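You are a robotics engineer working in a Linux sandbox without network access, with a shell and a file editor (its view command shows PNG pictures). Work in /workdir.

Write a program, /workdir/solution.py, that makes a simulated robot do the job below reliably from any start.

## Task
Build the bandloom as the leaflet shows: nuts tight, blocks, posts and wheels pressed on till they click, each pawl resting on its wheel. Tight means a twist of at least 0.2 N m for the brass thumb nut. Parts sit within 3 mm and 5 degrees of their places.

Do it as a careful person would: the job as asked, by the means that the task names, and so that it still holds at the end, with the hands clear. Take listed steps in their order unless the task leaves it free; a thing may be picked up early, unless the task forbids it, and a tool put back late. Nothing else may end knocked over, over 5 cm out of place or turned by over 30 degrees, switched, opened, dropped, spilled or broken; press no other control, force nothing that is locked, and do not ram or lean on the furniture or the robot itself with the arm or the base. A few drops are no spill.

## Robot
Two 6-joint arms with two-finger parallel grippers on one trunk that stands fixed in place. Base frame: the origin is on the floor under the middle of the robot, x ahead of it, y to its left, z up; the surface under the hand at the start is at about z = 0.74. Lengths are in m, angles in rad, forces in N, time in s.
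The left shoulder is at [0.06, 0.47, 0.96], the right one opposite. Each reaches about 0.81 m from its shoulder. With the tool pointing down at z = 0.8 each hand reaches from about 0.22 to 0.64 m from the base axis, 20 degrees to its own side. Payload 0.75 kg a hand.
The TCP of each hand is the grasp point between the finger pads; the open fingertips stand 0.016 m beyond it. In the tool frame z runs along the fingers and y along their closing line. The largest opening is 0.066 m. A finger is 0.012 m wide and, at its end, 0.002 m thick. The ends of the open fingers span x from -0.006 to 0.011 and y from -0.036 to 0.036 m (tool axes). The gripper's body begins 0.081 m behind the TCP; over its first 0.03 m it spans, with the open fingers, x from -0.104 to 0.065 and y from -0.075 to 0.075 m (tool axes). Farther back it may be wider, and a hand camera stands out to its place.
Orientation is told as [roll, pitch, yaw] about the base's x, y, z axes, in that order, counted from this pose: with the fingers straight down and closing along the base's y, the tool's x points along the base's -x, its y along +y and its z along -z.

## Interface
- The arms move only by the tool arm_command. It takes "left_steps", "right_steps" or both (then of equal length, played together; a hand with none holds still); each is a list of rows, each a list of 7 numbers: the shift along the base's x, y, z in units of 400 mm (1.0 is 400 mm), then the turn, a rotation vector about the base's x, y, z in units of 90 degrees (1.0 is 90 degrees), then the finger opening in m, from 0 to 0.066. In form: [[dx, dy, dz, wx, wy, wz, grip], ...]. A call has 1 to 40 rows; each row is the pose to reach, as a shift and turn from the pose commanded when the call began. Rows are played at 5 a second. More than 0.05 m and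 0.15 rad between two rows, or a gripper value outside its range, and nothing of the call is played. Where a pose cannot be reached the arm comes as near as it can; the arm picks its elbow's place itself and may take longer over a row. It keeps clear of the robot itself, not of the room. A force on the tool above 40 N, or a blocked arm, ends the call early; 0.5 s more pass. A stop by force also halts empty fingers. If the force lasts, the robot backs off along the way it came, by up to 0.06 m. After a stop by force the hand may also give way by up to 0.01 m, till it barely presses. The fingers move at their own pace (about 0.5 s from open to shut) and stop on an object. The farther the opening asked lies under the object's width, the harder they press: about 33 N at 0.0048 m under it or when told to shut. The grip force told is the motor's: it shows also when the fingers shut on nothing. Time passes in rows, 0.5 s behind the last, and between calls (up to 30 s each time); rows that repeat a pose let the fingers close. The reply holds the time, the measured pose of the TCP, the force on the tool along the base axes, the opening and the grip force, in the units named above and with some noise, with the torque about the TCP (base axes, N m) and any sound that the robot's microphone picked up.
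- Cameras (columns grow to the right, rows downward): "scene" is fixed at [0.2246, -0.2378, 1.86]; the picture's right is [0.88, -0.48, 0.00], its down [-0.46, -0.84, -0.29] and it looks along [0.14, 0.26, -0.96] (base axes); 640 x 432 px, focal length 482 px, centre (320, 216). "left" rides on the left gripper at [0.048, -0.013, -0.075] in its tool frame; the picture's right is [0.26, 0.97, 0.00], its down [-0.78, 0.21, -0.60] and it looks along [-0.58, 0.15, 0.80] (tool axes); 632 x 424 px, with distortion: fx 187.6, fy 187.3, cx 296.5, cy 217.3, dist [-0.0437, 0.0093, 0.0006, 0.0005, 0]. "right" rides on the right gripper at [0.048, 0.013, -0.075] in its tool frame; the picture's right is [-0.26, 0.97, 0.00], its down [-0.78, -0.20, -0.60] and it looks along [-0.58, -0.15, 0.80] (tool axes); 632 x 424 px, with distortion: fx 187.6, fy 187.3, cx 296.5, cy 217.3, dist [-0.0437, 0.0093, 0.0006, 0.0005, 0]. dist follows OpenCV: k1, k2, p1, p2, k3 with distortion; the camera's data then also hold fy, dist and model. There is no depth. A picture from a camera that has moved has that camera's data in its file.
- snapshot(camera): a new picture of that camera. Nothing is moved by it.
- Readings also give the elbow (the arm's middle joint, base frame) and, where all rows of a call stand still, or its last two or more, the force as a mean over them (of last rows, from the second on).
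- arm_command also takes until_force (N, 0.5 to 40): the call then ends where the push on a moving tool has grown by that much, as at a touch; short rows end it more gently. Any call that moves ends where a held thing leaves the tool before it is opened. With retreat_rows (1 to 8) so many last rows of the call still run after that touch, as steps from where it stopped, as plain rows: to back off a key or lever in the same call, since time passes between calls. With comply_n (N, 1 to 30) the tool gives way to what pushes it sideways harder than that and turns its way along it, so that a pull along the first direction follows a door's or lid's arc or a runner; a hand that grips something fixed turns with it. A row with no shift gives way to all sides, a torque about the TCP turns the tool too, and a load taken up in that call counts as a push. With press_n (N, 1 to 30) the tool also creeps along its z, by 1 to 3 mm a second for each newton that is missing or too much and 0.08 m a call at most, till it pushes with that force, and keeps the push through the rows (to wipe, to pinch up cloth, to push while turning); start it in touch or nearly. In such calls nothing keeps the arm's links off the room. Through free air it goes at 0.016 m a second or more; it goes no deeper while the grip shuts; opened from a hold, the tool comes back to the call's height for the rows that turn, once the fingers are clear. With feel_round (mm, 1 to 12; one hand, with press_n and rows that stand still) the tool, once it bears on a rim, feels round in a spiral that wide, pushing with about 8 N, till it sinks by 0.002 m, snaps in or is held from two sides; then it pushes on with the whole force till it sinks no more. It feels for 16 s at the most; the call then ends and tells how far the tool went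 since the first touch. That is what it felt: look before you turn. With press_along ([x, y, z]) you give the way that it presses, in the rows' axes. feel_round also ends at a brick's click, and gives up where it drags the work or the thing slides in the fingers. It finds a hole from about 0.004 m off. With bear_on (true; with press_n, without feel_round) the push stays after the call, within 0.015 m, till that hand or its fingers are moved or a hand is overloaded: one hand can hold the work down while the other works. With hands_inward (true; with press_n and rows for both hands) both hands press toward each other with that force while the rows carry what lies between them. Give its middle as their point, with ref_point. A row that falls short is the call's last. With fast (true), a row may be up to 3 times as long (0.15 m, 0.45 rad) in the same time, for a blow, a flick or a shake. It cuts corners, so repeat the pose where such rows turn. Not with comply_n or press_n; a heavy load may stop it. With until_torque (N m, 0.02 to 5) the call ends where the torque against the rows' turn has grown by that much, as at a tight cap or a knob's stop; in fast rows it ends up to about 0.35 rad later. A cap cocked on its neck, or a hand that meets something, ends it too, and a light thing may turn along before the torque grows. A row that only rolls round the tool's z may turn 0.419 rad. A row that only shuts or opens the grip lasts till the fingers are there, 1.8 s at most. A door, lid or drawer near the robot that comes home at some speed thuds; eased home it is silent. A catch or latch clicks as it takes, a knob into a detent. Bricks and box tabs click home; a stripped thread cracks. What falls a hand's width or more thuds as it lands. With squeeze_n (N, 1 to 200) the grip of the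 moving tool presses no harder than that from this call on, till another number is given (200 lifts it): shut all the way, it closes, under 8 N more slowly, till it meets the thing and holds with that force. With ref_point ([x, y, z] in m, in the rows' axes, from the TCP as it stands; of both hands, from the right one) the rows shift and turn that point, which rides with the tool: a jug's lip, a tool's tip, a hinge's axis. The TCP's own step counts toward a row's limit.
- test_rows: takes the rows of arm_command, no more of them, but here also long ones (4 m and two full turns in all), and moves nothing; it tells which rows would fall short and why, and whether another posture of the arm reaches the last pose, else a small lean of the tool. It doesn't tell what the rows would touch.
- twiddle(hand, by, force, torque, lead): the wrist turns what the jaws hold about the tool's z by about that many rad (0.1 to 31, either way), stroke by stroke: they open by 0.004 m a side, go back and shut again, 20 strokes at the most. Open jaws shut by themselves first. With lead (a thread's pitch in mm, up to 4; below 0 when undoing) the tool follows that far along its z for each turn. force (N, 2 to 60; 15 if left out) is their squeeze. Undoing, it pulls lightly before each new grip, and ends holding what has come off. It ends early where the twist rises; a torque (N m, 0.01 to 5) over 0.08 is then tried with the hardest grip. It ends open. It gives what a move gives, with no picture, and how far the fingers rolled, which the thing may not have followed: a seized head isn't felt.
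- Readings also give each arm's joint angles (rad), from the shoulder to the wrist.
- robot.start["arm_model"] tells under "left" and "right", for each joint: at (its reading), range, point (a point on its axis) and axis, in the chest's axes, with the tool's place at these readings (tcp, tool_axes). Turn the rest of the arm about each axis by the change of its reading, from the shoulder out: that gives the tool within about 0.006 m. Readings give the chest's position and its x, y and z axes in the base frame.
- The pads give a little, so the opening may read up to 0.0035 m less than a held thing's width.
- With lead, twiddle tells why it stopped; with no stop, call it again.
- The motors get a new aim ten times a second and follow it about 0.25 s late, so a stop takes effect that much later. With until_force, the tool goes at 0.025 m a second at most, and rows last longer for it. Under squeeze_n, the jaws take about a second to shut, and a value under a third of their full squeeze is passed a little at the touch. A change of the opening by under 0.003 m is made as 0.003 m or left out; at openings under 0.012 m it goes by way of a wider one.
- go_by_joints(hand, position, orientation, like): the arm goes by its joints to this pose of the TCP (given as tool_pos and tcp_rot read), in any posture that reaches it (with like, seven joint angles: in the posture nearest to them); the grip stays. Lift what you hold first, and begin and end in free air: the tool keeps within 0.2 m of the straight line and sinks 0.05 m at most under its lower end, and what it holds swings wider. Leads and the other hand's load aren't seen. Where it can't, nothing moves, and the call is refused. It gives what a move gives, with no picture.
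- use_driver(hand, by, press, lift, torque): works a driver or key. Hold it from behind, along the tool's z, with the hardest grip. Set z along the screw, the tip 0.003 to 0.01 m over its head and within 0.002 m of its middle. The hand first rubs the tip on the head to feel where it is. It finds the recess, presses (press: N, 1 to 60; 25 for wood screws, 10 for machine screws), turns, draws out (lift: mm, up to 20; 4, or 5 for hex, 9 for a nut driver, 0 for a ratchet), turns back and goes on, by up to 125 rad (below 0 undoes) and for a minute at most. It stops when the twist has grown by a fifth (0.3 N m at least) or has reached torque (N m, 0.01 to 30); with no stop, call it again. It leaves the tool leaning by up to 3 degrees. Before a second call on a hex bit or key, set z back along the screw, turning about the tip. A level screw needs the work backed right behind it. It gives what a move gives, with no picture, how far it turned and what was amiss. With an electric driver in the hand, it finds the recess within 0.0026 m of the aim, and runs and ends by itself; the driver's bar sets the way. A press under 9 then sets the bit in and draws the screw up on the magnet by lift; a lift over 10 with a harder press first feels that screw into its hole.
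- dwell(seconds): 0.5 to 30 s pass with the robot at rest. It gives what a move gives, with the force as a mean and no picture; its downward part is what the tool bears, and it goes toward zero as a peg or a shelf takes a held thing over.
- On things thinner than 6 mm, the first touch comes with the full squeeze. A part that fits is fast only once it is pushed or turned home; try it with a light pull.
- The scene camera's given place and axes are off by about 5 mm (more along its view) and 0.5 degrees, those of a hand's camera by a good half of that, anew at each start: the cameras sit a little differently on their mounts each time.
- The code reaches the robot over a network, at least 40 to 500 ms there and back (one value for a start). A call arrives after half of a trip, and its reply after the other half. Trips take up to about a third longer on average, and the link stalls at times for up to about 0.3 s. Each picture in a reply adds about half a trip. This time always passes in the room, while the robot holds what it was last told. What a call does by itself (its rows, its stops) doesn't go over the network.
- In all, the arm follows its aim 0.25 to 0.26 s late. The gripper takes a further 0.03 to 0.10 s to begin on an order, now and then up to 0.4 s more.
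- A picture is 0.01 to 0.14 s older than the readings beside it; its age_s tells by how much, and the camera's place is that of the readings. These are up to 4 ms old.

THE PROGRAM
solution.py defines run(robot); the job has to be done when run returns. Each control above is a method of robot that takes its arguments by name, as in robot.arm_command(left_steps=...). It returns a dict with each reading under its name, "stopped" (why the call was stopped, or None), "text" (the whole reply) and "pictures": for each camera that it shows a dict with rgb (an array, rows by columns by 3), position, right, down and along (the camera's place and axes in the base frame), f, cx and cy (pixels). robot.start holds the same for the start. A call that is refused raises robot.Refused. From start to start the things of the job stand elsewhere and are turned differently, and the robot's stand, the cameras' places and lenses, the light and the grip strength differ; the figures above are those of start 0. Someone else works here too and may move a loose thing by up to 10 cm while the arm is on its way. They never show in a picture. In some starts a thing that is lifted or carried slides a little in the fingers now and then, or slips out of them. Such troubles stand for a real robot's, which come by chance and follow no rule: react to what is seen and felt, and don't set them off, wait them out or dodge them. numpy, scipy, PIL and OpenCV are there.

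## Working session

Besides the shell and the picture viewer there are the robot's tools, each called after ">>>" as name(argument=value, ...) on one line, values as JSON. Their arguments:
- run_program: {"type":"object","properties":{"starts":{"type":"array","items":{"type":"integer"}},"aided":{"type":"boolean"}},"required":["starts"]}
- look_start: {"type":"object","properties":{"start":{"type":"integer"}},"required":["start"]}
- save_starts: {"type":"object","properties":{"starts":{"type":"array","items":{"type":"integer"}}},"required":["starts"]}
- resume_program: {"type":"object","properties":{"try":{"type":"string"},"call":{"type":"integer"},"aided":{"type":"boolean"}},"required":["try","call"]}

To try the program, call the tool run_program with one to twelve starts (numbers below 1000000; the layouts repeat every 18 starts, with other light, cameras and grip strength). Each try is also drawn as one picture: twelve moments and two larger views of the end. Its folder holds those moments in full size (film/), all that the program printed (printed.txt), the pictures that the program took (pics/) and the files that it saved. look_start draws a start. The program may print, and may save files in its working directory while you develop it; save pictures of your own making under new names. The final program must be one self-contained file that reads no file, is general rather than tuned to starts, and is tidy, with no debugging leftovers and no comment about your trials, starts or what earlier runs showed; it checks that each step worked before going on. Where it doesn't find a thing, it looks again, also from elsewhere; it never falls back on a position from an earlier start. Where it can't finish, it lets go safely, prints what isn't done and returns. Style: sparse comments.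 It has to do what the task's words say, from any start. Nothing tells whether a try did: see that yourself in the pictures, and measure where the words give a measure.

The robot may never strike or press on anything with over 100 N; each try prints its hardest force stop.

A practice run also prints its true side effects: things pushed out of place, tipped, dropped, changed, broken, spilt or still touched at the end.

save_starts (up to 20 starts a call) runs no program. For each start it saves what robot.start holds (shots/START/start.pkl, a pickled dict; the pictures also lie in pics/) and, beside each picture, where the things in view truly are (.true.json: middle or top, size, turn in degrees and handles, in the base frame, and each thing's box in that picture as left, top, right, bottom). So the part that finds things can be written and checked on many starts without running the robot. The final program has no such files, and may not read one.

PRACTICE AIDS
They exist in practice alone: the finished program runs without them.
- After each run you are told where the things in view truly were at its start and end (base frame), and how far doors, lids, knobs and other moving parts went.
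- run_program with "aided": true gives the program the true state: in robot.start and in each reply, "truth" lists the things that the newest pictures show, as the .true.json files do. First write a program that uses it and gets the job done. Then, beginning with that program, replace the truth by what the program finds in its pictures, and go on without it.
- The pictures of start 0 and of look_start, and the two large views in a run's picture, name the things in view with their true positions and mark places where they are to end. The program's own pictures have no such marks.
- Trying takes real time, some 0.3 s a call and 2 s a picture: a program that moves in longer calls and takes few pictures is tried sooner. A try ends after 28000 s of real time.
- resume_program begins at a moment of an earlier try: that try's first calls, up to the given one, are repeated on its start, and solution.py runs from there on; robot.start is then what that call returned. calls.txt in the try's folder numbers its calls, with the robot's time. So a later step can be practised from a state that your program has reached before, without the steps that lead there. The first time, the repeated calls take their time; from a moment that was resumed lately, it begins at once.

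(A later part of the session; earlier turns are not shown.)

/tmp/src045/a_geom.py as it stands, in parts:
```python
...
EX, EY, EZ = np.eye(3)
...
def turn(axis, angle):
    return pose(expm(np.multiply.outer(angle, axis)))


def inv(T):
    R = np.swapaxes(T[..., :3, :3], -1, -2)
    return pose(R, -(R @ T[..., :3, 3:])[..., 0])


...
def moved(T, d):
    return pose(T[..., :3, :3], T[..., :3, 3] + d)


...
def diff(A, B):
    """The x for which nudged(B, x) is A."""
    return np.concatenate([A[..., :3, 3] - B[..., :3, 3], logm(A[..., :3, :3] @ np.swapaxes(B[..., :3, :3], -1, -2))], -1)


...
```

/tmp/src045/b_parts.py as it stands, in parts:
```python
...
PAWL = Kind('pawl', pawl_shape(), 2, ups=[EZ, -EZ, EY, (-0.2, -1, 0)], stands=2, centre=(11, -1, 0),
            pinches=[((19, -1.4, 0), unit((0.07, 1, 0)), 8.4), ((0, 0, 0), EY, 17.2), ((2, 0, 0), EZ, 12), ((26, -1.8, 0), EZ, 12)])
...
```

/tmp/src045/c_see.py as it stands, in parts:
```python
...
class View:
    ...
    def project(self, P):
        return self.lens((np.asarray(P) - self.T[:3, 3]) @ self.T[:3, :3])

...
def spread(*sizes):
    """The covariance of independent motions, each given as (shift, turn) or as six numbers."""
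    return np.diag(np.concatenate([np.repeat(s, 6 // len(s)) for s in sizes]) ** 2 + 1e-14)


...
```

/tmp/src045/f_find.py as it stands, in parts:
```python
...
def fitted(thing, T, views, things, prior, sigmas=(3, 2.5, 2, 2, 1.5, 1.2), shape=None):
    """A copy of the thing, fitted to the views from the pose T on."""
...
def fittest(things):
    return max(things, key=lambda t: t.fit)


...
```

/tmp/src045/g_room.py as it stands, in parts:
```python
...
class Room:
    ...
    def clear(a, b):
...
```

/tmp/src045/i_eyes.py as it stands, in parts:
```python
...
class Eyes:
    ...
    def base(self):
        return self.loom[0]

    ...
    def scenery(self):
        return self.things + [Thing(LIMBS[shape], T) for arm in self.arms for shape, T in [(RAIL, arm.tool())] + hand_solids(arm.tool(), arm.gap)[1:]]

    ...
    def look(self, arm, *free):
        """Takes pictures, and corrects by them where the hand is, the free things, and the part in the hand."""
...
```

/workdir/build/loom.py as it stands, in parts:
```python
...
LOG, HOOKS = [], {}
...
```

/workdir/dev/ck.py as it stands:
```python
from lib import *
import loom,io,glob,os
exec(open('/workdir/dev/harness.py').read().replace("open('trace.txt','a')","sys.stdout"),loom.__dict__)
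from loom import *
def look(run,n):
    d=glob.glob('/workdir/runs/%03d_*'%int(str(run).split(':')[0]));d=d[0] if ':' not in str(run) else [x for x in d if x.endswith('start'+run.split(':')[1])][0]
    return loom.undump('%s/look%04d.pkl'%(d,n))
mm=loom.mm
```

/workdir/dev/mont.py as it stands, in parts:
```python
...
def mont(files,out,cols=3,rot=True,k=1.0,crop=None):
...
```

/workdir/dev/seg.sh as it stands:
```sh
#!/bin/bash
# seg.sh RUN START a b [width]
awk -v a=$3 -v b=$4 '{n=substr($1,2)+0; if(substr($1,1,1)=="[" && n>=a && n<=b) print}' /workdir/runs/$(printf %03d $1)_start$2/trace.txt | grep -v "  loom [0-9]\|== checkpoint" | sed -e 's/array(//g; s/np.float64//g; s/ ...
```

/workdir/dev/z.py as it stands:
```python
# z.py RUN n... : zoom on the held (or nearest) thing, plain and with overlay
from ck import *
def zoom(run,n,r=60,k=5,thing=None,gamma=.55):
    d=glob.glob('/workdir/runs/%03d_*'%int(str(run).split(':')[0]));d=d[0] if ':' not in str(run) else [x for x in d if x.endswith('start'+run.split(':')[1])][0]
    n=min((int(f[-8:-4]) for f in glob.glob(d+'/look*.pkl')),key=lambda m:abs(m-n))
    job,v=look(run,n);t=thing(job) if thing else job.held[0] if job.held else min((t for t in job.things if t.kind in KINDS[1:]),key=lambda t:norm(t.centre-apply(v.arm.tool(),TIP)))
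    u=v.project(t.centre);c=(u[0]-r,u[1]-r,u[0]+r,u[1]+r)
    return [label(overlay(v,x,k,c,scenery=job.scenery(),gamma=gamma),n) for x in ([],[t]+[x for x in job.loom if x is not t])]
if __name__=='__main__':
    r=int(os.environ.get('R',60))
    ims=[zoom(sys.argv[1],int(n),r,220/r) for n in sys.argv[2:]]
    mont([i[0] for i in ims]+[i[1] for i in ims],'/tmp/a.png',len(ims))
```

```bash
cd /workdir; for s in 40 41 42 43 44 45 46 47; do echo "== $s"; grep "placed.*pawl" runs/045_start$s/trace.txt | grep -v checkpoint | cut -c1-70 | tr '\n' ';'; echo; done; ls runs/045_start44 | grep -v look
```

```text
== 40
[1190]   placed 0.5 -4.9 -1.6 9.5 36.7 -10.3 pawl;[1202]   placed 0.3 1.1 -0.7 -9.4 60.1 15.4 pawl;[1210]   placed -0.4 1.2 0.2 -4.6 -43.4 2.2 pawl;[1274]   placed 0.2 -0.1 -0.3 9.5 -49.9 -3.2 pawl;[1494]   placed -0.0 0.8 -1.0 0.0 28.2 5.0 pawl;[1494]   placed 0.5 -0.1 -0.7 -8.3 -62.8 2.5 pawl;
== 41
[1202]   placed 0.1 -1.0 0.3 -3.4 95.0 -4.7 pawl;[1213]   placed -0.1 -0.8 -0.5 -6.3 22.8 8.1 pawl;[1248]   placed 0.0 -0.0 -0.7 5.6 -40.6 -5.3 pawl;[1455]   placed -0.4 -1.3 -1.5 -3.7 67.1 -9.4 pawl;[1455]   placed -0.2 -0.4 -1.3 -30.1 -65.4 16.6 pawl;[1534]   placed -0.4 -1.5 -1.8 -17.5 83.4 -1.6 pawl;[1534]   placed -0.1 0.2 -0.5 -6.4 -46.6 12.8 pawl;[1544]   placed -0.2 -1.2 0.1 5.1 36.6 9.6 pawl;[1569]   placed -0.3 -1.0 -0.9 10.2 51.9 2.4 pawl;[1569]   placed -0.1 0.4 -0.4 5.0 -42.7 3.9 pawl;
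== 42
[1168]   placed -0.3 0.9 0.2 2.4 13.3 8.7 pawl;[1217]   placed -0.2 -3.5 -0.5 -1.9 -116.2 16.1 pawl;[1226]   placed -0.5 0.4 -1.7 -45.5 -78.0 -0.5 pawl;[1235]   placed -0.2 1.0 0.2 0.7 -27.4 -3.7 pawl;[1452]   placed -0.5 0.4 -1.3 -3.0 28.5 3.0 pawl;[1452]   placed 0.1 0.3 -1.4 -30.4 -45.1 -4.1 pawl;
== 43
[1189]   placed -0.0 0.7 -0.7 -8.9 55.4 9.5 pawl;[1264]   placed -0.7 -3.6 -0.4 9.0 -128.2 -6.9 pawl;[1274]   placed -0.8 0.5 -0.6 -44.2 -74.0 -6.4 pawl;[1285]   placed -0.0 1.1 0.9 1.3 -26.8 -1.0 pawl;[1475]   placed -0.0 0.4 -0.8 -3.2 35.9 11.7 pawl;[1475]   placed 0.2 0.9 -0.7 26.5 -43.1 -4.4 pawl;
== 44
[1158]   placed 0.5 -1.0 -1.1 19.0 120.4 -3.8 pawl;[1169]   placed -0.3 -1.0 -0.2 10.4 23.2 -30.0 pawl;[1222]   placed 0.8 -8.4 0.7 56.7 -23.0 -29.8 pawl;[1234]   placed 0.4 1.7 0.2 3.7 -51.8 -4.6 pawl;[1478]   placed -0.1 -1.0 -0.9 12.1 132.4 2.4 pawl;[1478]   placed 0.3 0.8 -1.4 -24.5 -66.4 3.7 pawl;[1488]   placed -0.3 -1.5 0.1 10.5 84.8 -13.5 pawl;[1497]   placed 0.1 1.0 -0.1 -2.1 15.4 -9.3 pawl;[1516]   placed -0.1 0.5 -1.2 -3.5 124.9 -16.6 pawl;[1516]   placed 0.2 0.7 -0.9 -10.0 -54.7 11.6 pawl;[1527]   placed -0.1 0.8 -0.1 -31.3 52.9 -2.5 pawl;[1546]   placed 0.1 0.6 -1.0 -2.0 120.6 -13.5 pawl;[1546]   placed 0.2 1.1 -0.6 12.2 -54.8 3.6 pawl;[1556]   placed -0.5 0.8 0.6 -22.6 34.2 -7.5 pawl;
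== 45
[1108]   placed -0.0 0.0 -0.2 3.5 49.4 7.3 pawl;[1156]   placed -0.1 -1.4 -0.8 -13.9 -49.3 2.9 pawl;[1166]   placed -0.2 -0.7 0.3 33.4 -48.6 5.0 pawl;[1379]   placed -0.0 0.2 -0.7 5.4 127.4 0.8 pawl;[1379]   placed 0.3 -1.0 -0.6 -6.7 -47.2 1.8 pawl;[1389]   placed 0.1 0.2 -0.3 -14.2 120.4 3.2 pawl;[1397]   placed 0.2 0.3 -0.3 -3.3 20.7 2.0 pawl;[1420]   placed -0.2 -0.0 -0.8 -11.4 59.3 3.1 pawl;[1420]   placed -0.0 -1.1 0.0 -11.2 -41.2 1.1 pawl;
== 46
[1608]   placed -0.5 -0.3 -0.4 8.3 44.7 9.6 pawl;[1657]   placed 0.4 -1.0 -0.4 12.4 -52.4 -0.1 pawl;[1937]   placed -0.6 -0.8 -1.1 -7.9 62.9 -6.9 pawl;[1937]   placed 0.6 -1.0 -0.8 -8.4 -54.4 -2.9 pawl;
== 47
[1103]   placed -0.5 0.8 0.1 -4.2 44.9 7.4 pawl;[1180]   placed -0.2 -0.6 -0.4 5.6 -113.2 15.6 pawl;[1189]   placed 0.0 -0.7 -0.8 -6.5 -54.8 7.3 pawl;[1371]   placed -0.1 0.5 -0.6 -1.6 126.1 -6.6 pawl;[1371]   placed 0.1 -0.9 -1.5 -23.7 -68.3 8.7 pawl;[1381]   placed -0.1 0.7 -0.6 -7.9 133.6 4.0 pawl;[1389]   placed -0.1 1.2 -0.4 -2.1 31.1 8.8 pawl;[1413]   placed -0.2 0.2 -1.4 -0.6 59.2 -9.3 pawl;[1413]   placed 0.1 -0.7 -0.6 -9.1 -53.2 8.4 pawl;
calls.txt
film
film.png
log.pkl
pics
printed.txt
review.pkl
solution.py
survey.pkl
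trace.txt
```

```bash
cd /workdir/dev; cat harness.py; cat zz.py; ls ../runs/045_start44/look11[5-7]* ../runs/045_start44/look149* ../runs/045_start45/look110* ../runs/045_start47/look110*
```

```text
# dev harness: call counting, checkpoints, overlays
import io, traceback, glob
sys.path.insert(0,'/workdir/dev')
def mm(x,k=1): return ' '.join('%.*f'%(k,v*1e3) for v in np.ravel(x))
OUT=open('trace.txt','a')
def say(*a): print('[%d]'%Proxy.n,*a,file=OUT,flush=True)
class Proxy:
    n=0;last=None
    def __init__(s,r): s.r=r;s.start=r.start;s.Refused=r.Refused
    def __getattr__(s,name):
        f=getattr(s.r,name)
        def call(**k):
            Proxy.n+=1
            if Proxy.n>LIMIT: raise Halt('call limit')
            try: out=f(**k)
            except s.Refused as e: say('REFUSED',name,str(e)[:200]);raise
            if 'left_tool_pos' in out:
                Proxy.last=(Proxy.n,key(out))
                extra=[l for l in out['text'].splitlines() if not any(l.startswith(p) for p in ('clock','left_','right_','chest','left joints allow','right joints allow')) and 'joints allow' not in l]
                if extra or out['stopped']: say('  >>',name,out['stopped'] or '',' / '.join(l for l in extra if l!=out['stopped'])[:700])
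            return out
        return call
def key(r): return '%.1f_%s'%(r['clock'],'_'.join('%.4f'%x for x in np.r_[r['left_tool_pos'][:2],r['right_tool_pos'][:2]]))
NAMED={k.name+str(i):k for i,k in enumerate(KINDS+[SHEET,LEAFLET,PLATE]+[k for k,_ in FITTINGS])}
NAMED.update({'shape'+n:k.shape for n,k in list(NAMED.items())})
class Halt(BaseException): pass
LIMIT=2300
class Out(pickle.Pickler):
    def persistent_id(s,o):
        if isinstance(o,Proxy): return 'robot'
        if isinstance(o,(Kind,Shape)): return next(n for n,k in NAMED.items() if k is o)
    def reducer_override(s,o):
        if isinstance(o,np.random.Generator): return np.random.default_rng,(int(o.bit_generator.state['state']['state']%1000),)
        if isinstance(o,View): o.maps={}
        if isinstance(o,type) and o.__module__==View.__module__: return str,('cls:'+o.__name__,)
        if type(o).__module__==View.__module__ and not isinstance(o,type) and not callable(o): return getattr,(Maker,type(o).__name__),o.__dict__
        return NotImplemented
class _Maker:
    def __getattr__(s,n): c=globals()[n];return c.__new__(c)
    def __reduce__(s): raise
Maker=_Maker()
Out.persistent_id0=Out.persistent_id
Out.persistent_id=lambda s,o:'maker' if o is Maker else s.persistent_id0(o)
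def dump(o,path):
    with open(path,'wb') as f: Out(f).dump(o)
def undump(path,robot=None):
    class In(pickle.Unpickler):
        def persistent_load(s,n): return robot if n=='robot' else Maker if n=='maker' else NAMED[n]
    return In(open(path,'rb')).load()
def checkpoint(job,what=''):
    os.makedirs('/workdir/dev/ck',exist_ok=True)
    dump((Proxy.last[0],job),'/workdir/dev/ck/%s.pkl'%Proxy.last[1]);say('== checkpoint',Proxy.last[0],what,'cpu %.0f'%time.process_time())
def on_hold(job,views,d,f):
    say('  hold',mm(d),'fit %.2f'%f,*(['%.2f'%rate(copy.copy(job.held[0]),[v],[t for t in job.scenery() if not t.in_hand]) for v in views] if len(views)>1 else []));on_look(job,views,[])
def on_look(job,views,marks):
    views[0].second=views[1:]
    dump((job,views[0]),'look%04d.pkl'%Proxy.n) if KEEP else 0
    views[0].second=[]
KEEP=True
def on_survey(job,views):
    dump((job,views),'survey.pkl')
    say(' '.join('%s %s'%(k.name[:3],','.join('%d'%(100*t.merit) for t in job.things if t.kind is k)+'-'*(k.count-sum(t.kind is k for t in job.things))) for k in KINDS[1:]))
def on_mishap(e):
    say('MISHAP',e) if isinstance(e,Mishap) else say('MISHAP BUG',traceback.format_exc()[-700:])
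    on_mishap.n=getattr(on_mishap,'n',0)+1
    if on_mishap.n>24: raise Halt('mishaps')
def on_review(job,goal,views):
    if goal is job.goals[0]: dump((job,views),'review.pkl')
    if goal.kind not in (PAWL,BOBBIN,HEDDLE): job.sight(goal,views);goal.thing.T=job.base.T@goal.T
HOOKS.update(mishap=on_mishap,review=on_review,look=on_look,survey=on_survey,checkpoint=checkpoint,say=say,hold=on_hold)
def begin(robot,cls):
    robot=Proxy(robot)
    if robot.start['clock']>0:
        num=lambda k:np.array(k.split('_'),float)*(.01,1,1,1,1)
        f=min(sorted(glob.glob('/workdir/dev/ck/*.pkl'),key=os.path.getmtime)[::-1],key=lambda f:round(abs(num(os.path.basename(f)[:-4])-num(key(robot.start)))@(3,1,1,1,1),3))
        assert abs(num(os.path.basename(f)[:-4])-num(key(robot.start))).max()<.03,(f,key(robot.start))
        n,job=undump(f,robot);Proxy.n=n;Proxy.last=(n,key(robot.start))
        job.__class__=cls
        for a in job.arms: a.read(robot.start)
        job.heard.clear()
        for a in job.arms:
            if abs(a.aim-a.q-a.lead(a.q,0)).max()>.015 and not a.held: a.aim,a.adrift=a.q+a.lead(a.q,0),1.
        fresh=goals()
        for g,h in zip(fresh,job.goals): g.__dict__.update({k:v for k,v in h.__dict__.items() if k in ('thing','done','clicked','presses','out','spin','aside')})
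        job.goals=fresh
        return job,True
    job=cls(robot)
    for a in job.arms: a.lens.rgb=None
    return job,False
# zz.py RUN:start:n ... : zoom around the tool tip, plain and overlaid
from z import *
r=int(os.environ.get('R',70));ims=[]
for a in sys.argv[1:]:
    run,s,n=a.split(':');ims.append(zoom(run+':'+s,int(n),r,int(os.environ.get('W',300))/2/r,gamma=.75))
mont([i[0] for i in ims]+[i[1] for i in ims],'/tmp/a.png',len(ims))
../runs/045_start44/look1151.pkl
../runs/045_start44/look1154.pkl
../runs/045_start44/look1158.pkl
../runs/045_start44/look1161.pkl
../runs/045_start44/look1169.pkl
../runs/045_start44/look1174.pkl
../runs/045_start44/look1176.pkl
../runs/045_start44/look1490.pkl
../runs/045_start44/look1497.pkl
../runs/045_start45/look1104.pkl
../runs/045_start45/look1108.pkl
../runs/045_start47/look1103.pkl
```

```bash
cd /workdir/dev; cat z.py; cat > t_sp.py <<'E'
from z import *
H=dict(loom.HOOKS);loom.HOOKS.clear()
ims=[]
for a in sys.argv[1:]:
    run,s,n,gi=a.split(':')
    job,v=look(run+':'+s,int(n));views=[v]+v.second
    g=[g for g in job.goals if g.kind is PAWL][int(gi)];thing=g.thing;sc=[t for t in job.scenery() if t is not thing]
    way=job.base.T[:3,:3]@g.way;along=np.outer(way,way)
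    prior=spread((0.001,0.02))+block_diag(0.003**2*along,0.06**2*along)
    print(a,len(views))
    res=[]
    for sp in (0,.06,.12,.18):
        f=fittest(fitted(thing,job.base.T@moved(g.T,-out*g.way)@turn(EZ,sp),views,sc,prior) for out in (0,.004))
        print('   start',sp,mm(diff(inv(job.base.T)@f.T,g.T)),'%.3f'%f.fit);res.append(f)
    c=v.project(res[0].centre);r=45
    im=v.rgb[max(int(c[1])-r,0):int(c[1])+r,max(int(c[0])-r,0):int(c[0])+r]
    ims.append(cv2.resize(((im/255.)**.7*255).astype(np.uint8),(400,400),interpolation=cv2.INTER_CUBIC))
mont(ims,'/tmp/a.png',3)
E
python t_sp.py 45:44:1158:0 45:44:1169:0 45:44:1497:0 45:45:1108:0 45:47:1103:0 45:41:1213:0
```

```text
# z.py RUN n... : zoom on the held (or nearest) thing, plain and with overlay
from ck import *
def zoom(run,n,r=60,k=5,thing=None,gamma=.55):
    d=glob.glob('/workdir/runs/%03d_*'%int(str(run).split(':')[0]));d=d[0] if ':' not in str(run) else [x for x in d if x.endswith('start'+run.split(':')[1])][0]
    n=min((int(f[-8:-4]) for f in glob.glob(d+'/look*.pkl')),key=lambda m:abs(m-n))
    job,v=look(run,n);t=thing(job) if thing else job.held[0] if job.held else min((t for t in job.things if t.kind in KINDS[1:]),key=lambda t:norm(t.centre-apply(v.arm.tool(),TIP)))
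    u=v.project(t.centre);c=(u[0]-r,u[1]-r,u[0]+r,u[1]+r)
    return [label(overlay(v,x,k,c,scenery=job.scenery(),gamma=gamma),n) for x in ([],[t]+[x for x in job.loom if x is not t])]
if __name__=='__main__':
    r=int(os.environ.get('R',60))
    ims=[zoom(sys.argv[1],int(n),r,220/r) for n in sys.argv[2:]]
    mont([i[0] for i in ims]+[i[1] for i in ims],'/tmp/a.png',len(ims))
45:44:1158:0 2
   start 0 0.5 -1.0 -1.1 19.0 120.4 -3.8 0.703
   start 0.06 0.5 -1.1 -1.0 20.1 124.3 -0.1 0.705
   start 0.12 0.5 -1.1 -1.0 21.8 127.9 2.9 0.708
   start 0.18 0.5 -1.0 -1.0 19.1 126.4 3.9 0.706
45:44:1169:0 1
   start 0 -0.3 -1.0 -0.2 10.4 23.2 -30.0 0.633
   start 0.06 0.1 -1.0 -0.6 9.1 115.8 7.1 0.690
   start 0.12 -0.3 -1.2 -0.3 13.1 121.5 2.2 0.690
   start 0.18 -0.6 -1.4 -0.0 7.9 133.5 13.8 0.687
45:44:1497:0 1
   start 0 0.1 1.0 -0.1 -2.1 15.4 -9.3 0.695
   start 0.06 -0.0 1.1 -0.1 0.3 83.9 -9.3 0.685
   start 0.12 -0.2 1.1 0.1 0.2 117.5 -8.2 0.689
   start 0.18 -0.5 1.0 0.5 -0.6 160.1 -11.1 0.676
45:45:1108:0 2
   start 0 -0.0 0.0 -0.2 3.5 49.4 7.3 0.637
   start 0.06 0.1 -0.0 -0.2 -7.8 124.9 2.5 0.707
   start 0.12 0.1 -0.0 -0.2 -6.4 127.6 -1.4 0.709
   start 0.18 0.1 0.0 -0.2 -6.7 128.4 -1.2 0.709
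45:47:1103:0 2
   start 0 -0.5 0.8 0.1 -4.2 44.9 7.4 0.720
   start 0.06 -0.4 0.8 0.0 -3.2 86.1 10.3 0.719
   start 0.12 -0.4 0.8 -0.1 0.3 98.0 11.6 0.716
   start 0.18 -0.4 0.7 0.1 -1.6 107.1 7.8 0.716
45:41:1213:0 1
   start 0 -0.1 -0.8 -0.5 -6.3 22.8 8.1 0.736
   start 0.06 -0.4 -0.8 -0.1 -7.1 31.8 8.1 0.732
   start 0.12 -0.7 -0.8 0.2 -4.4 45.2 9.7 0.729
   start 0.18 -1.0 -0.8 0.4 -1.4 59.0 9.3 0.727
```

View /tmp/a.png

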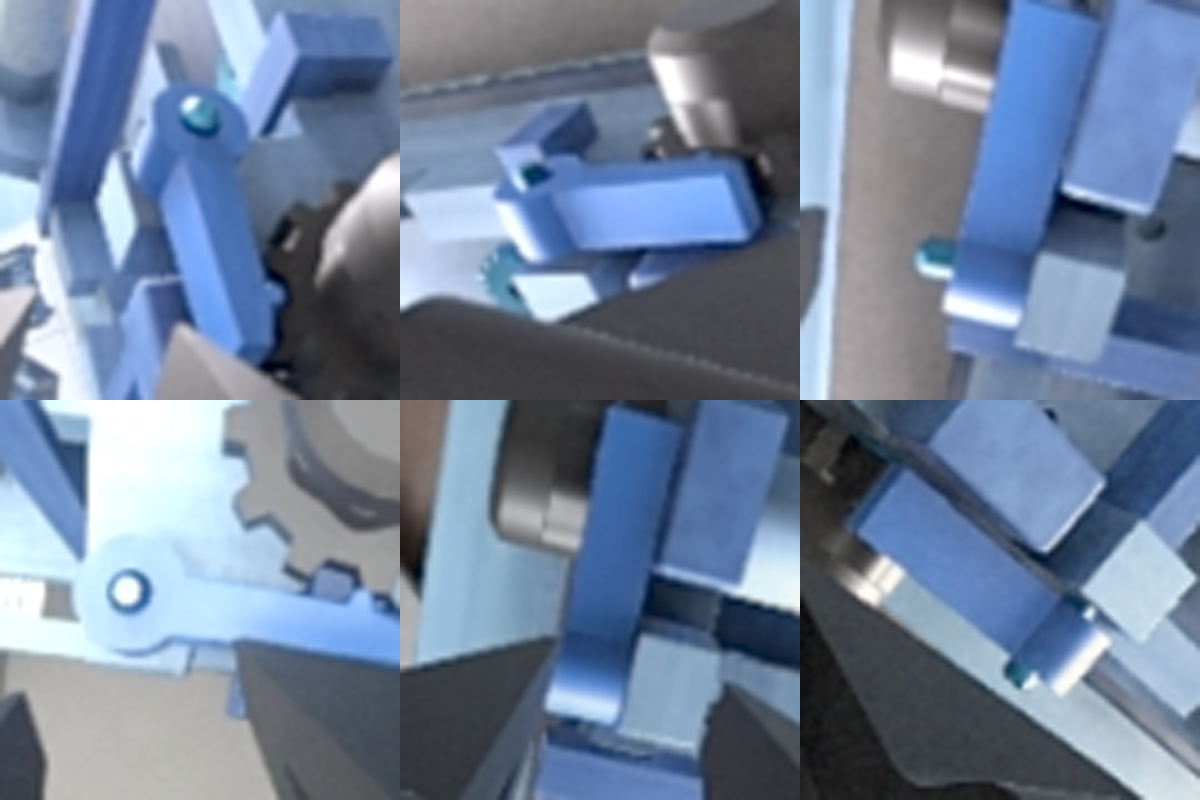

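```bash
cd /workdir; dev/seg.sh 45 45 1005 1075 230; echo; dev/seg.sh 45 46 255 400 130
```

```text
[1006] loom fit 0.73 0.73 -1.7 0.8 0.1 -0.0 0.0 8.5
[1006] plan wheel 0.6 ['R31']
[1008] orient 0.65 0.65 30 -0.5 0.0 0.4 1.5 -2.8 1.4
[1008] seen 0.6 -0.9 0.5 -24.7 19.9 -8.7 fit 0.60
[1010] seen -0.1 -0.7 -0.2 -14.2 1.9 -11.5 fit 0.66
[1014] close right wheel miss -0.6 0.7 0.1 -5.7 -2.7 2.7 gap 30.4 30.8 32.5
[1016] hold -0.8 0.1 0.9 -2.8 -3.1 -1.4 fit 0.66
[1016] plan wheel 0.3 ['R30']
[1018] orient 0.73 0.73 14 -0.6 -0.9 -0.4 -1.3 1.5 -0.8
[1018] hold 0.1 0.1 -0.2 -3.6 -3.6 -2.1 fit 0.75
[1018] watch 642 23.8 ('-87 53 157', 'lean 1.03')
[1020] orient 0.71 0.71 67 0.2 -3.1 -1.6 4.5 4.3 6.4
[1023] hold -0.4 0.1 0.7 0.9 -2.7 0.5 fit 0.71 0.54 0.64
[1027] hover -0.0 -16.1 0.3 -3.0 -0.6 1.2
[1028] tap 0.3 -12.9 -1.1 -5.9 -1.7 3.1 [-3.4 -4.6 1.2]
[1029] tap 1.4 -9.3 0.5 2.0 -0.6 -0.7 [ 1.3 0.5 -2.3]
[1030] tap -0.3 -5.0 0.0 -3.8 -1.8 -0.8 [ 1.3 0.8 -1.3]
[1031] tap 0.8 -0.9 -0.2 -4.0 0.4 -4.4 [-1.8 -2.3 0.2]
[1033] hold -0.9 -0.4 -1.4 18.2 -89.2 11.3 fit 0.69 0.52 0.57
[1033] in 0.5 -2.5 0.8 84.6 2.6 19.1
[1037] sight 2 0.73
[1037] placed -0.2 -1.8 -0.2 6.0 0.0 12.5 wheel
[1037] approach left 0.60 [-0. -0.54 -0. ] 98 -120 54
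[1042] orient 0.74 0.74 46 1.1 -2.8 -1.6 7.6 1.0 3.8
[1044] >> arm_command stopped in row 12 (left hand): the force on the tool passed its limit at 40 N (the readings are from after the stop); the commanded pose is now the measured one stops so far: 1, the hardest at 40 N
[1044] MISHAP the left arm stopped: stopped in row 12 (left hand): the force on the tool passed its limit at 40 N (the readings are from after the stop); the commanded pose is now the measured one
[1045] >> arm_command stops so far: 1, the hardest at 40 N
[1046] >> arm_command stops so far: 1, the hardest at 40 N
[1047] >> go_by_joints stops so far: 1, the hardest at 40 N
[1048] loom fit 0.73 0.73 2.5 -4.0 0.1 -0.1 0.0 23.1
[1049] >> arm_command stops so far: 1, the hardest at 40 N
[1051] >> arm_command stops so far: 1, the hardest at 40 N
[1053] >> arm_command stops so far: 1, the hardest at 40 N
[1055] >> arm_command stops so far: 1, the hardest at 40 N
[1057] >> arm_command stops so far: 1, the hardest at 40 N
[1057] orient 0.65 0.65 53 -0.1 -0.8 -2.5 9.4 3.4 1.9
[1057] orient 0.64 0.64 37 -0.6 -0.5 -1.2 -1.3 -0.3 2.0
[1057] orient 0.66 0.66 35 -0.9 -1.3 -1.5 7.8 -0.9 0.4
[1057] orient 0.66 0.66 62 -1.0 -1.3 -1.2 5.8 -2.0 0.8
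[1057] sight 4 0.66
[1057] placed -0.0 -1.7 -0.5 9.3 0.0 7.0 wheel
[1057] approach left 0.72 [-0. -0.54 -0. ] 98 -120 54
[1058] >> arm_command stops so far: 1, the hardest at 40 N
[1059] orient 0.69 0.69 88 -0.7 -0.7 -1.0 0.1 1.3 -2.7
[1060] >> arm_command stops so far: 1, the hardest at 40 N
[1061] >> arm_command stops so far: 1, the hardest at 40 N
[1062] >> arm_command stops so far: 1, the hardest at 40 N
[1063] >> arm_command stops so far: 1, the hardest at 40 N
[1064] >> arm_command stops so far: 1, the hardest at 40 N
[1065] >> arm_command heard: snap / stops so far: 1, the hardest at 40 N
[1065] pinch 49.4 33.5 0.9 1.7 -2.2 5.6 4.3 -8.6
[1066] >> arm_command stops so far: 1, the hardest at 40 N
[1067] >> arm_command stops so far: 1, the hardest at 40 N
[1068] >> arm_command stops so far: 1, the hardest at 40 N
[1069] loom fit 0.72 0.73 1.0 -1.6 0.1 -0.1 -0.0 13.7
[1069] plan pawl 2.8 ['R17']
[1070] >> arm_command stops so far: 1, the hardest at 40 N
[1071] orient 0.76 0.76 39 -0.4 -0.4 -0.2 1.8 2.5 0.1
[1071] seen -0.1 0.2 0.1 3.8 -15.8 -2.1 fit 0.78
[1072] >> arm_command stops so far: 1, the hardest at 40 N
[1073] seen -0.1 0.1 -0.2 20.3 8.3 3.5 fit 0.79
[1074] >> arm_command stops so far: 1, the hardest at 40 N
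[1075] >> arm_command stops so far: 1, the hardest at 40 N

[256] orient 0.64 0.64 37 0.5 -1.6 -0.2 0.4 0.2 1.0
[259] hold 0.1 0.1 -0.1 -26.2 16.9 1.7 fit 0.63 0.57 0.49
[262] hover 0.0 0.6 13.1 1.6 -0.6 -1.6
[263] tap 0.4 0.9 10.6 2.9 -1.7 -1.2 [-4. 1.6 3.2]
[266] hold -0.2 -0.0 0.7 6.7 38.6 -1.2 fit 0.61 0.53 0.47
[266] spiral 0.1 -0.1 6.2 -17.5 34.4 0.4 [ 1.4 -1.4 -1.3]
[267] tap 0.0 2.4 6.4 7.2 -5.0 1.6 [-0.6 0.6 8.3]
[269] hold -0.2 -0.1 0.2 16.4 -15.1 -1.3 fit 0.62 0.55 0.48
[269] in 0.4 0.3 6.3 -4.1 -23.3 2.9
[273] sight 2 0.65
[273] placed 0.1 0.4 6.1 27.2 9.8 0.0 nut
[273] approach left 0.07 [0 0 0] 0 19 30
[276] orient 0.65 0.65 40 0.8 -1.3 0.3 -1.2 5.1 -3.6
[298] sight 1 0.26
[298] placed -1.1 1.0 -3.6 20.7 -44.4 0.0 nut
[308] orient 0.60 0.60 49 -2.3 -0.6 0.2 1.4 -4.8 8.6
[308] orient 0.61 0.61 60 -0.9 0.0 0.4 -2.5 0.9 6.7
[308] orient 0.58 0.58 32 -2.3 -0.2 -0.7 0.3 -6.8 9.6
[308] orient 0.59 0.59 29 -3.3 -0.1 0.2 1.7 -7.7 10.3
[308] sight 4 0.26
[308] placed -2.1 -2.1 9.3 9.0 13.9 0.0 nut
[308] MISHAP the nut is not in its place
[309] loom fit 0.77 0.77 1.4 -0.7 0.1 0.1 0.0 -6.6
[309] lost nut [0.5053 0.2069 0.7916]
[319] orient 0.66 0.66 67 0.2 -1.0 -0.2 -1.7 -3.1 1.3
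[319] orient 0.65 0.65 30 -0.8 -1.0 -0.4 0.5 -3.3 1.7
[319] orient 0.67 0.67 63 -0.4 -1.6 -0.3 1.8 0.4 -0.4
[319] orient 0.65 0.65 48 1.1 -2.6 -0.7 4.5 3.2 -0.3
[320] near 0.50 0.50 11 14 -8 559 -17 60
[320] refind nut 0.02 []
[335] orient 0.65 0.65 88 -0.1 -1.1 0.0 -1.6 -0.9 0.1
[335] orient 0.62 0.62 90 0.5 -1.1 -0.2 -2.5 0.3 -0.1
[335] orient 0.66 0.66 75 0.9 -1.4 0.5 -0.5 -0.3 0.7
[335] orient 0.65 0.65 81 0.1 -1.4 0.1 0.3 1.0 -0.8
[335] orient 0.65 0.65 82 0.3 -1.2 0.0 -0.2 -0.8 0.8
[335] orient 0.64 0.64 53 0.7 0.2 -0.1 -0.7 2.9 1.3
[336] near 0.56 0.54 11 13 -12 125 29 -543
[336] refind nut 0.11 [([0.5163, 0.2195, 0.7798]), (0.56), 1.0)]
[336] plan nut 2.6 ['L25']
[338] orient 0.63 0.63 74 1.2 -0.9 -0.4 -3.0 4.8 0.0
[338] seen -2.2 -0.4 -1.7 -8.0 49.5 8.9 fit 0.55
[340] seen 0.9 -0.5 -1.1 -88.7 -54.9 -12.7 fit 0.54
[346] close left nut miss -0.3 1.0 -1.0 0.3 0.3 -2.4 gap 25.9 25.0 32.8
[348] hold 1.7 0.6 -0.7 -19.1 -13.8 -0.0 fit 0.57
[348] plan nut 0.1 ['L26']
[350] orient 0.59 0.59 30 -4.3 -0.4 0.0 2.6 -6.3 -6.4
[350] hold -0.2 0.4 0.7 -11.4 -18.7 -0.3 fit 0.67
[350] watch 91 8.2 ('-19 -238 79', 'lean 1.02')
[352] orient 0.63 0.63 55 -3.4 1.6 0.3 -2.1 4.4 -7.3
[355] hold 0.2 -0.2 -0.4 34.7 19.2 1.5 fit 0.63 0.56 0.42
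[359] hover 0.5 1.1 13.7 3.6 -2.9 -0.4
[360] tap -0.3 -2.8 5.8 -9.6 2.6 4.5 [-4.4 2.6 -0.5]
[361] tap -0.5 -0.7 -4.7 -8.1 2.5 0.0 [ 0.1 0.3 -1.1]
[363] hold 0.3 0.0 -0.6 -8.1 17.6 -0.0 fit 0.60 0.52 0.44
[363] in 0.0 -0.9 -4.4 -29.0 7.7 -1.5
[367] sight 2 0.61
[367] placed -0.3 -0.1 -5.6 -13.0 -23.0 0.0 nut
[379] orient 0.66 0.67 58 -3.7 -0.2 1.3 -2.4 -5.3 -10.7
[379] orient 0.61 0.61 55 -3.3 0.6 1.1 -2.0 -7.3 -8.6
[379] orient 0.66 0.66 54 -2.4 0.7 0.5 1.2 0.2 -9.1
[379] orient 0.64 0.64 59 -2.2 0.1 1.5 -0.7 -7.8 -8.0
[379] sight 4 0.60
[379] placed -0.6 -0.3 -5.1 32.1 38.0 0.0 nut
[379] MISHAP the nut is not in its place
[380] loom fit 0.76 0.76 2.2 -1.6 0.1 0.1 0.1 9.2
[380] lost nut [0.5062 0.206 0.7782]
[389] orient 0.63 0.63 50 -0.2 -1.4 0.9 -1.3 2.4 -0.6
[389] orient 0.66 0.66 67 0.1 -0.8 0.8 -2.8 -2.9 0.5
[389] orient 0.63 0.63 41 0.4 -0.9 0.6 0.9 5.2 2.0
[389] orient 0.67 0.67 93 0.1 -0.8 0.6 0.5 -0.4 -0.0
[390] near 0.57 0.45 2 -2 0 -81 58 95
[390] refind nut 0.02 []
```

```bash
cd /workdir; dev/seg.sh 45 46 95 255 130 | grep -v "orient\|hold\|seen"; echo ...; dev/seg.sh 45 46 400 760 130 | grep -v "orient\|hold\|seen"; cd dev; R=110 W=400 python zz.py 45:46:273 45:46:276 45:46:298 45:46:367
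```

```text
[97] search [('block', [ 0.566 , -0.2592, 0.7507]), (-0.15)), ('block', [ 0.424 , -0.1816, 0.7668]), (-0.29))]
[97] pla 20 ear 22 hed 33 bea 22,20 bra 33,26 pos 31,15 whe 9,10 bob 32 blo 5,-8,-15,-29 nut 40,31 paw 36,1
[98] loom fit 0.68 0.68 -0.2 0.3 -0.0 0.0 -0.0 -1.9
[98] lost pawl [ 0.6337 -0.2574 0.7466]
[108] near 0.62 0.62 0 -0 -2 22 -20 4
[108] refind pawl 0.02 [([ 0.634 , -0.2576, 0.7448]), (0.63), (0.09)), ([ 0.6339, -0.2576, 0.7453]), (0.62), 1.0)]
[108] lost block [0.3137 0.1847 0.7514]
[118] near 0.57 0.55 2 -0 -2 1 -6 -16
[118] refind block 0.02 [([0.3153, 0.1846, 0.7494]), (0.57), 1.0)]
[118] lost block [ 0.566 -0.2592 0.7507]
[129] near 0.61 0.61 0 0 -0 37 -25 6
[129] refind block 0.02 [([ 0.5661, -0.2591, 0.7503]), (0.61), 1.0)]
[129] site 2.8117492255953875 0 -61 21 -40 0 0 stretch 6.525379240212887 1.9517492255953877 []
[142] loom fit 0.66 0.66 -0.4 0.1 -0.1 0.0 -0.0 11.2
[145] loom fit 0.68 0.68 -1.0 1.3 0.0 0.0 -0.0 -5.9
[145] site 2.761544218411924 -70 -76 8 0 0 0 stretch 2.0615442184119237 2.0615442184119237 ['nut']
[145] aside [0.3592 0.4207 0. ] 43 43 43 43 43 43 43 43 43 43 43 43 [0.78 0.78 0.78 0.78 0.78 0.78 0.78 0.78 0.78 0.78 0.78 0.78]
[145] plan nut 0.3 ['L25']
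[154] close left nut miss 0.6 -0.2 -0.2 0.6 1.7 -5.2 gap 24.0 25.0 32.9
[156] plan nut 0.0 ['L24']
[164] loom fit 0.68 0.68 -1.1 -1.1 -0.0 0.0 -0.0 -4.9
[164] site 2.071472644178516 -70 -76 8 0 0 0 stretch 2.071472644178516 2.071472644178516 []
[165] loom fit 0.68 0.68 -0.0 -0.0 -0.0 0.0 -0.0 -0.1
[165] plan plain side 0.1 ['L13']
[174] close left plain side miss -0.1 0.2 -0.2 -0.5 -0.5 -2.1 gap 13.4 13.4 33.2
[176] plan plain side 0.0 ['L13']
[178] watch 83 19.7 ('-148 -141 69', 'lean 0.86')
[187] hover 0.7 -0.6 22.8 0.4 1.9 -2.8
[188] tap 0.4 -0.2 20.7 -1.0 -5.3 2.8 [-7. 3.1 -1.3]
[191] spiral -0.6 -0.6 15.1 -7.4 0.1 3.3 [ 7.2 -4.3 -3.7]
[192] tap -1.0 2.0 11.1 2.2 1.2 1.8 [ 2.1 -0.2 2.1]
[193] tap -0.5 3.1 9.4 9.2 -4.6 -0.2 [-1.7 1.4 1.8]
[196] spiral -0.4 -0.0 4.4 5.3 -0.3 -2.4 [ 5. -1.4 -2.9]
[197] tap -0.1 2.2 1.6 11.9 -1.3 -0.7 [ 7.7 -3.5 0.6]
[199] in -0.6 0.0 1.9 8.8 2.0 -0.9
[203] sight 2 0.70
[203] placed -0.0 -0.3 0.1 -5.2 0.1 -0.9 plain side
[207] loom fit 0.74 0.74 -0.1 0.3 0.0 0.1 0.0 -2.3
[207] plan eared side 0.0 ['L13']
[215] close left eared side miss 0.4 0.7 -0.0 -2.6 0.7 -1.1 gap 13.4 13.4 32.5
[217] plan eared side 0.0 ['L13']
[219] watch 313 17.5 ('-63 -163 138', 'lean 0.44')
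[228] hover -0.7 -1.0 23.4 -4.8 2.0 0.4
[229] tap 1.0 0.6 18.2 0.3 -3.0 1.6 [-1.3 1.6 -2. ]
[230] tap 1.1 0.1 11.1 3.3 -5.9 1.0 [-0.5 0.6 -2.2]
[231] tap 1.1 0.8 7.4 5.0 -5.3 -1.8 [-1.4 0.2 -0.4]
[232] tap 0.8 0.0 0.7 3.1 -4.0 -1.5 [ 0.8 -0.6 -3.5]
[234] in -0.6 0.3 1.8 18.6 2.6 -5.7
[238] sight 2 0.71
[238] placed 0.2 0.1 0.5 1.7 1.1 -2.3 eared side
[242] loom fit 0.77 0.77 -0.1 1.1 0.1 0.1 0.1 -4.1
[242] plan nut 0.5 ['L25']
[250] close left nut miss 0.4 0.3 -0.4 -1.1 2.1 -4.2 gap 24.0 25.0 33.7
[252] plan nut 0.5 ['L24']
[254] watch 68 12.8 ('-31 -240 116', 'lean 0.72')
...
[405] near 0.59 0.46 2 -2 0 -129 43 82
[405] refind nut 0.11 []
[439] search [('nut', [0.5083, 0.2047, 0.7813]), (-0.06))]
[439] placed -0.7 -0.5 -0.1 -1861.9 -2453.1 -0.0 nut
[439] plan nut 8.8 ['L25', 'R14', 'L25']
[449] close left nut miss -0.1 -1.4 0.5 2.6 3.9 2.7 gap 24.0 25.0 32.7
[451] plan nut 7.7 ['L24', 'R14', 'L25']
[455] across fit 0.66
[460] close right nut miss -0.8 -0.4 0.4 -3.3 -5.4 -1.1 gap 13.7 14.0 32.9
[464] plan nut 6.1 ['R14', 'L25']
[468] across fit 0.61
[472] close left nut miss -0.6 -0.8 -0.1 2.0 1.7 2.0 gap 25.4 25.0 32.7
[476] plan nut 0.3 ['L25']
[478] watch 84 5.6 ('-69 -274 65', 'lean 1.24')
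[487] hover -1.9 -0.4 12.9 -4.2 2.2 2.2
[488] tap 0.6 1.3 9.6 6.7 -5.4 -0.4 [-3.2 2.5 2.2]
[489] tap 0.6 1.4 9.5 7.2 -4.1 1.5 [-3. 3.9 2.3]
[492] spiral 3.2 -0.0 10.0 -7.7 -3.0 -4.6 [-7.2 4.8 7.5]
[493] tap 3.9 0.4 10.0 8.6 -8.0 -2.2 [ 0.5 -0.3 7.7]
[496] spiral 0.1 -0.5 6.2 -24.4 -21.8 -6.2 [ 2.5 -0.8 0.1]
[497] tap -0.1 0.5 5.4 6.5 -1.6 -2.0 [-1.1 0. 5.4]
[499] in -0.1 -0.4 6.0 -9.1 -20.3 -1.9
[503] sight 2 0.62
[503] placed 0.1 -0.6 6.0 -18.2 -36.2 0.0 nut
[503] approach left 0.07 [0 0 0] 0 19 30
[526] twist 2.80 -0.01 7.8 0.6 12.5 25.4
[540] sight 1 0.57
[540] placed -0.6 -1.8 2.3 -41.7 -26.0 0.0 nut
[540] MISHAP the nut does not come tight
[543] loom fit 0.77 0.77 1.3 -0.1 0.1 0.1 -0.1 -4.3
[552] sight 4 0.66
[552] placed -0.2 -0.6 4.6 8.7 -42.0 0.0 nut
[552] approach left 0.03 [0 0 0] 0 19 30
[564] twist 2.80 -0.05 6.7 -1.3 11.9 24.0
[576] twist 2.79 -0.05 3.7 -0.5 16.1 24.0
[692] twist 1.94 0.08 5.6 -1.1 14.8 24.0
[693] twist 2.02 0.12 5.4 -1.1 14.7 24.0
[694] twist 2.10 0.15 5.4 -0.8 14.5 24.0
[695] twist 2.17 0.18 5.3 -0.8 14.5 24.0
[696] twist 2.26 0.27 5.4 -1.1 14.7 24.0
[700] sight 1 0.59
[700] placed -0.2 -0.8 -1.8 -19.2 -1.1 0.0 nut
[702] loom fit 0.77 0.77 1.3 3.7 0.1 0.2 -0.1 -0.5
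[702] lost block [ 0.5661 -0.2591 0.7503]
[714] near 0.56 0.56 1 -3 -4 -239 -99 -39
[714] refind block 0.02 [([ 0.5673, -0.2621, 0.7459]), (0.57), (0.06)), ([ 0.5673, -0.262 , 0.7459]), (0.56), 1.0)]
[714] plan nut 6.4 ['L25', 'R14', 'L25']
[722] close left nut miss 0.3 0.0 -0.4 -2.6 2.1 -3.4 gap 24.0 25.0 33.5
[724] plan nut 5.6 ['L24', 'R14', 'L25']
[728] across fit 0.48
[734] close right nut miss -0.1 0.5 0.1 -0.3 1.7 1.5 gap 13.7 14.0 33.4
[738] plan nut 3.3 ['R14', 'L25']
[742] across fit 0.57
[747] close left nut miss 0.4 0.1 -0.3 2.0 3.5 0.4 gap 24.0 25.0 33.0
[751] plan nut 5.9 ['L24', 'R14', 'L25']
[755] across fit 0.55
[758] close right nut miss 0.4 -0.7 0.1 0.0 2.6 -3.8 gap 13.7 14.0 32.6
```

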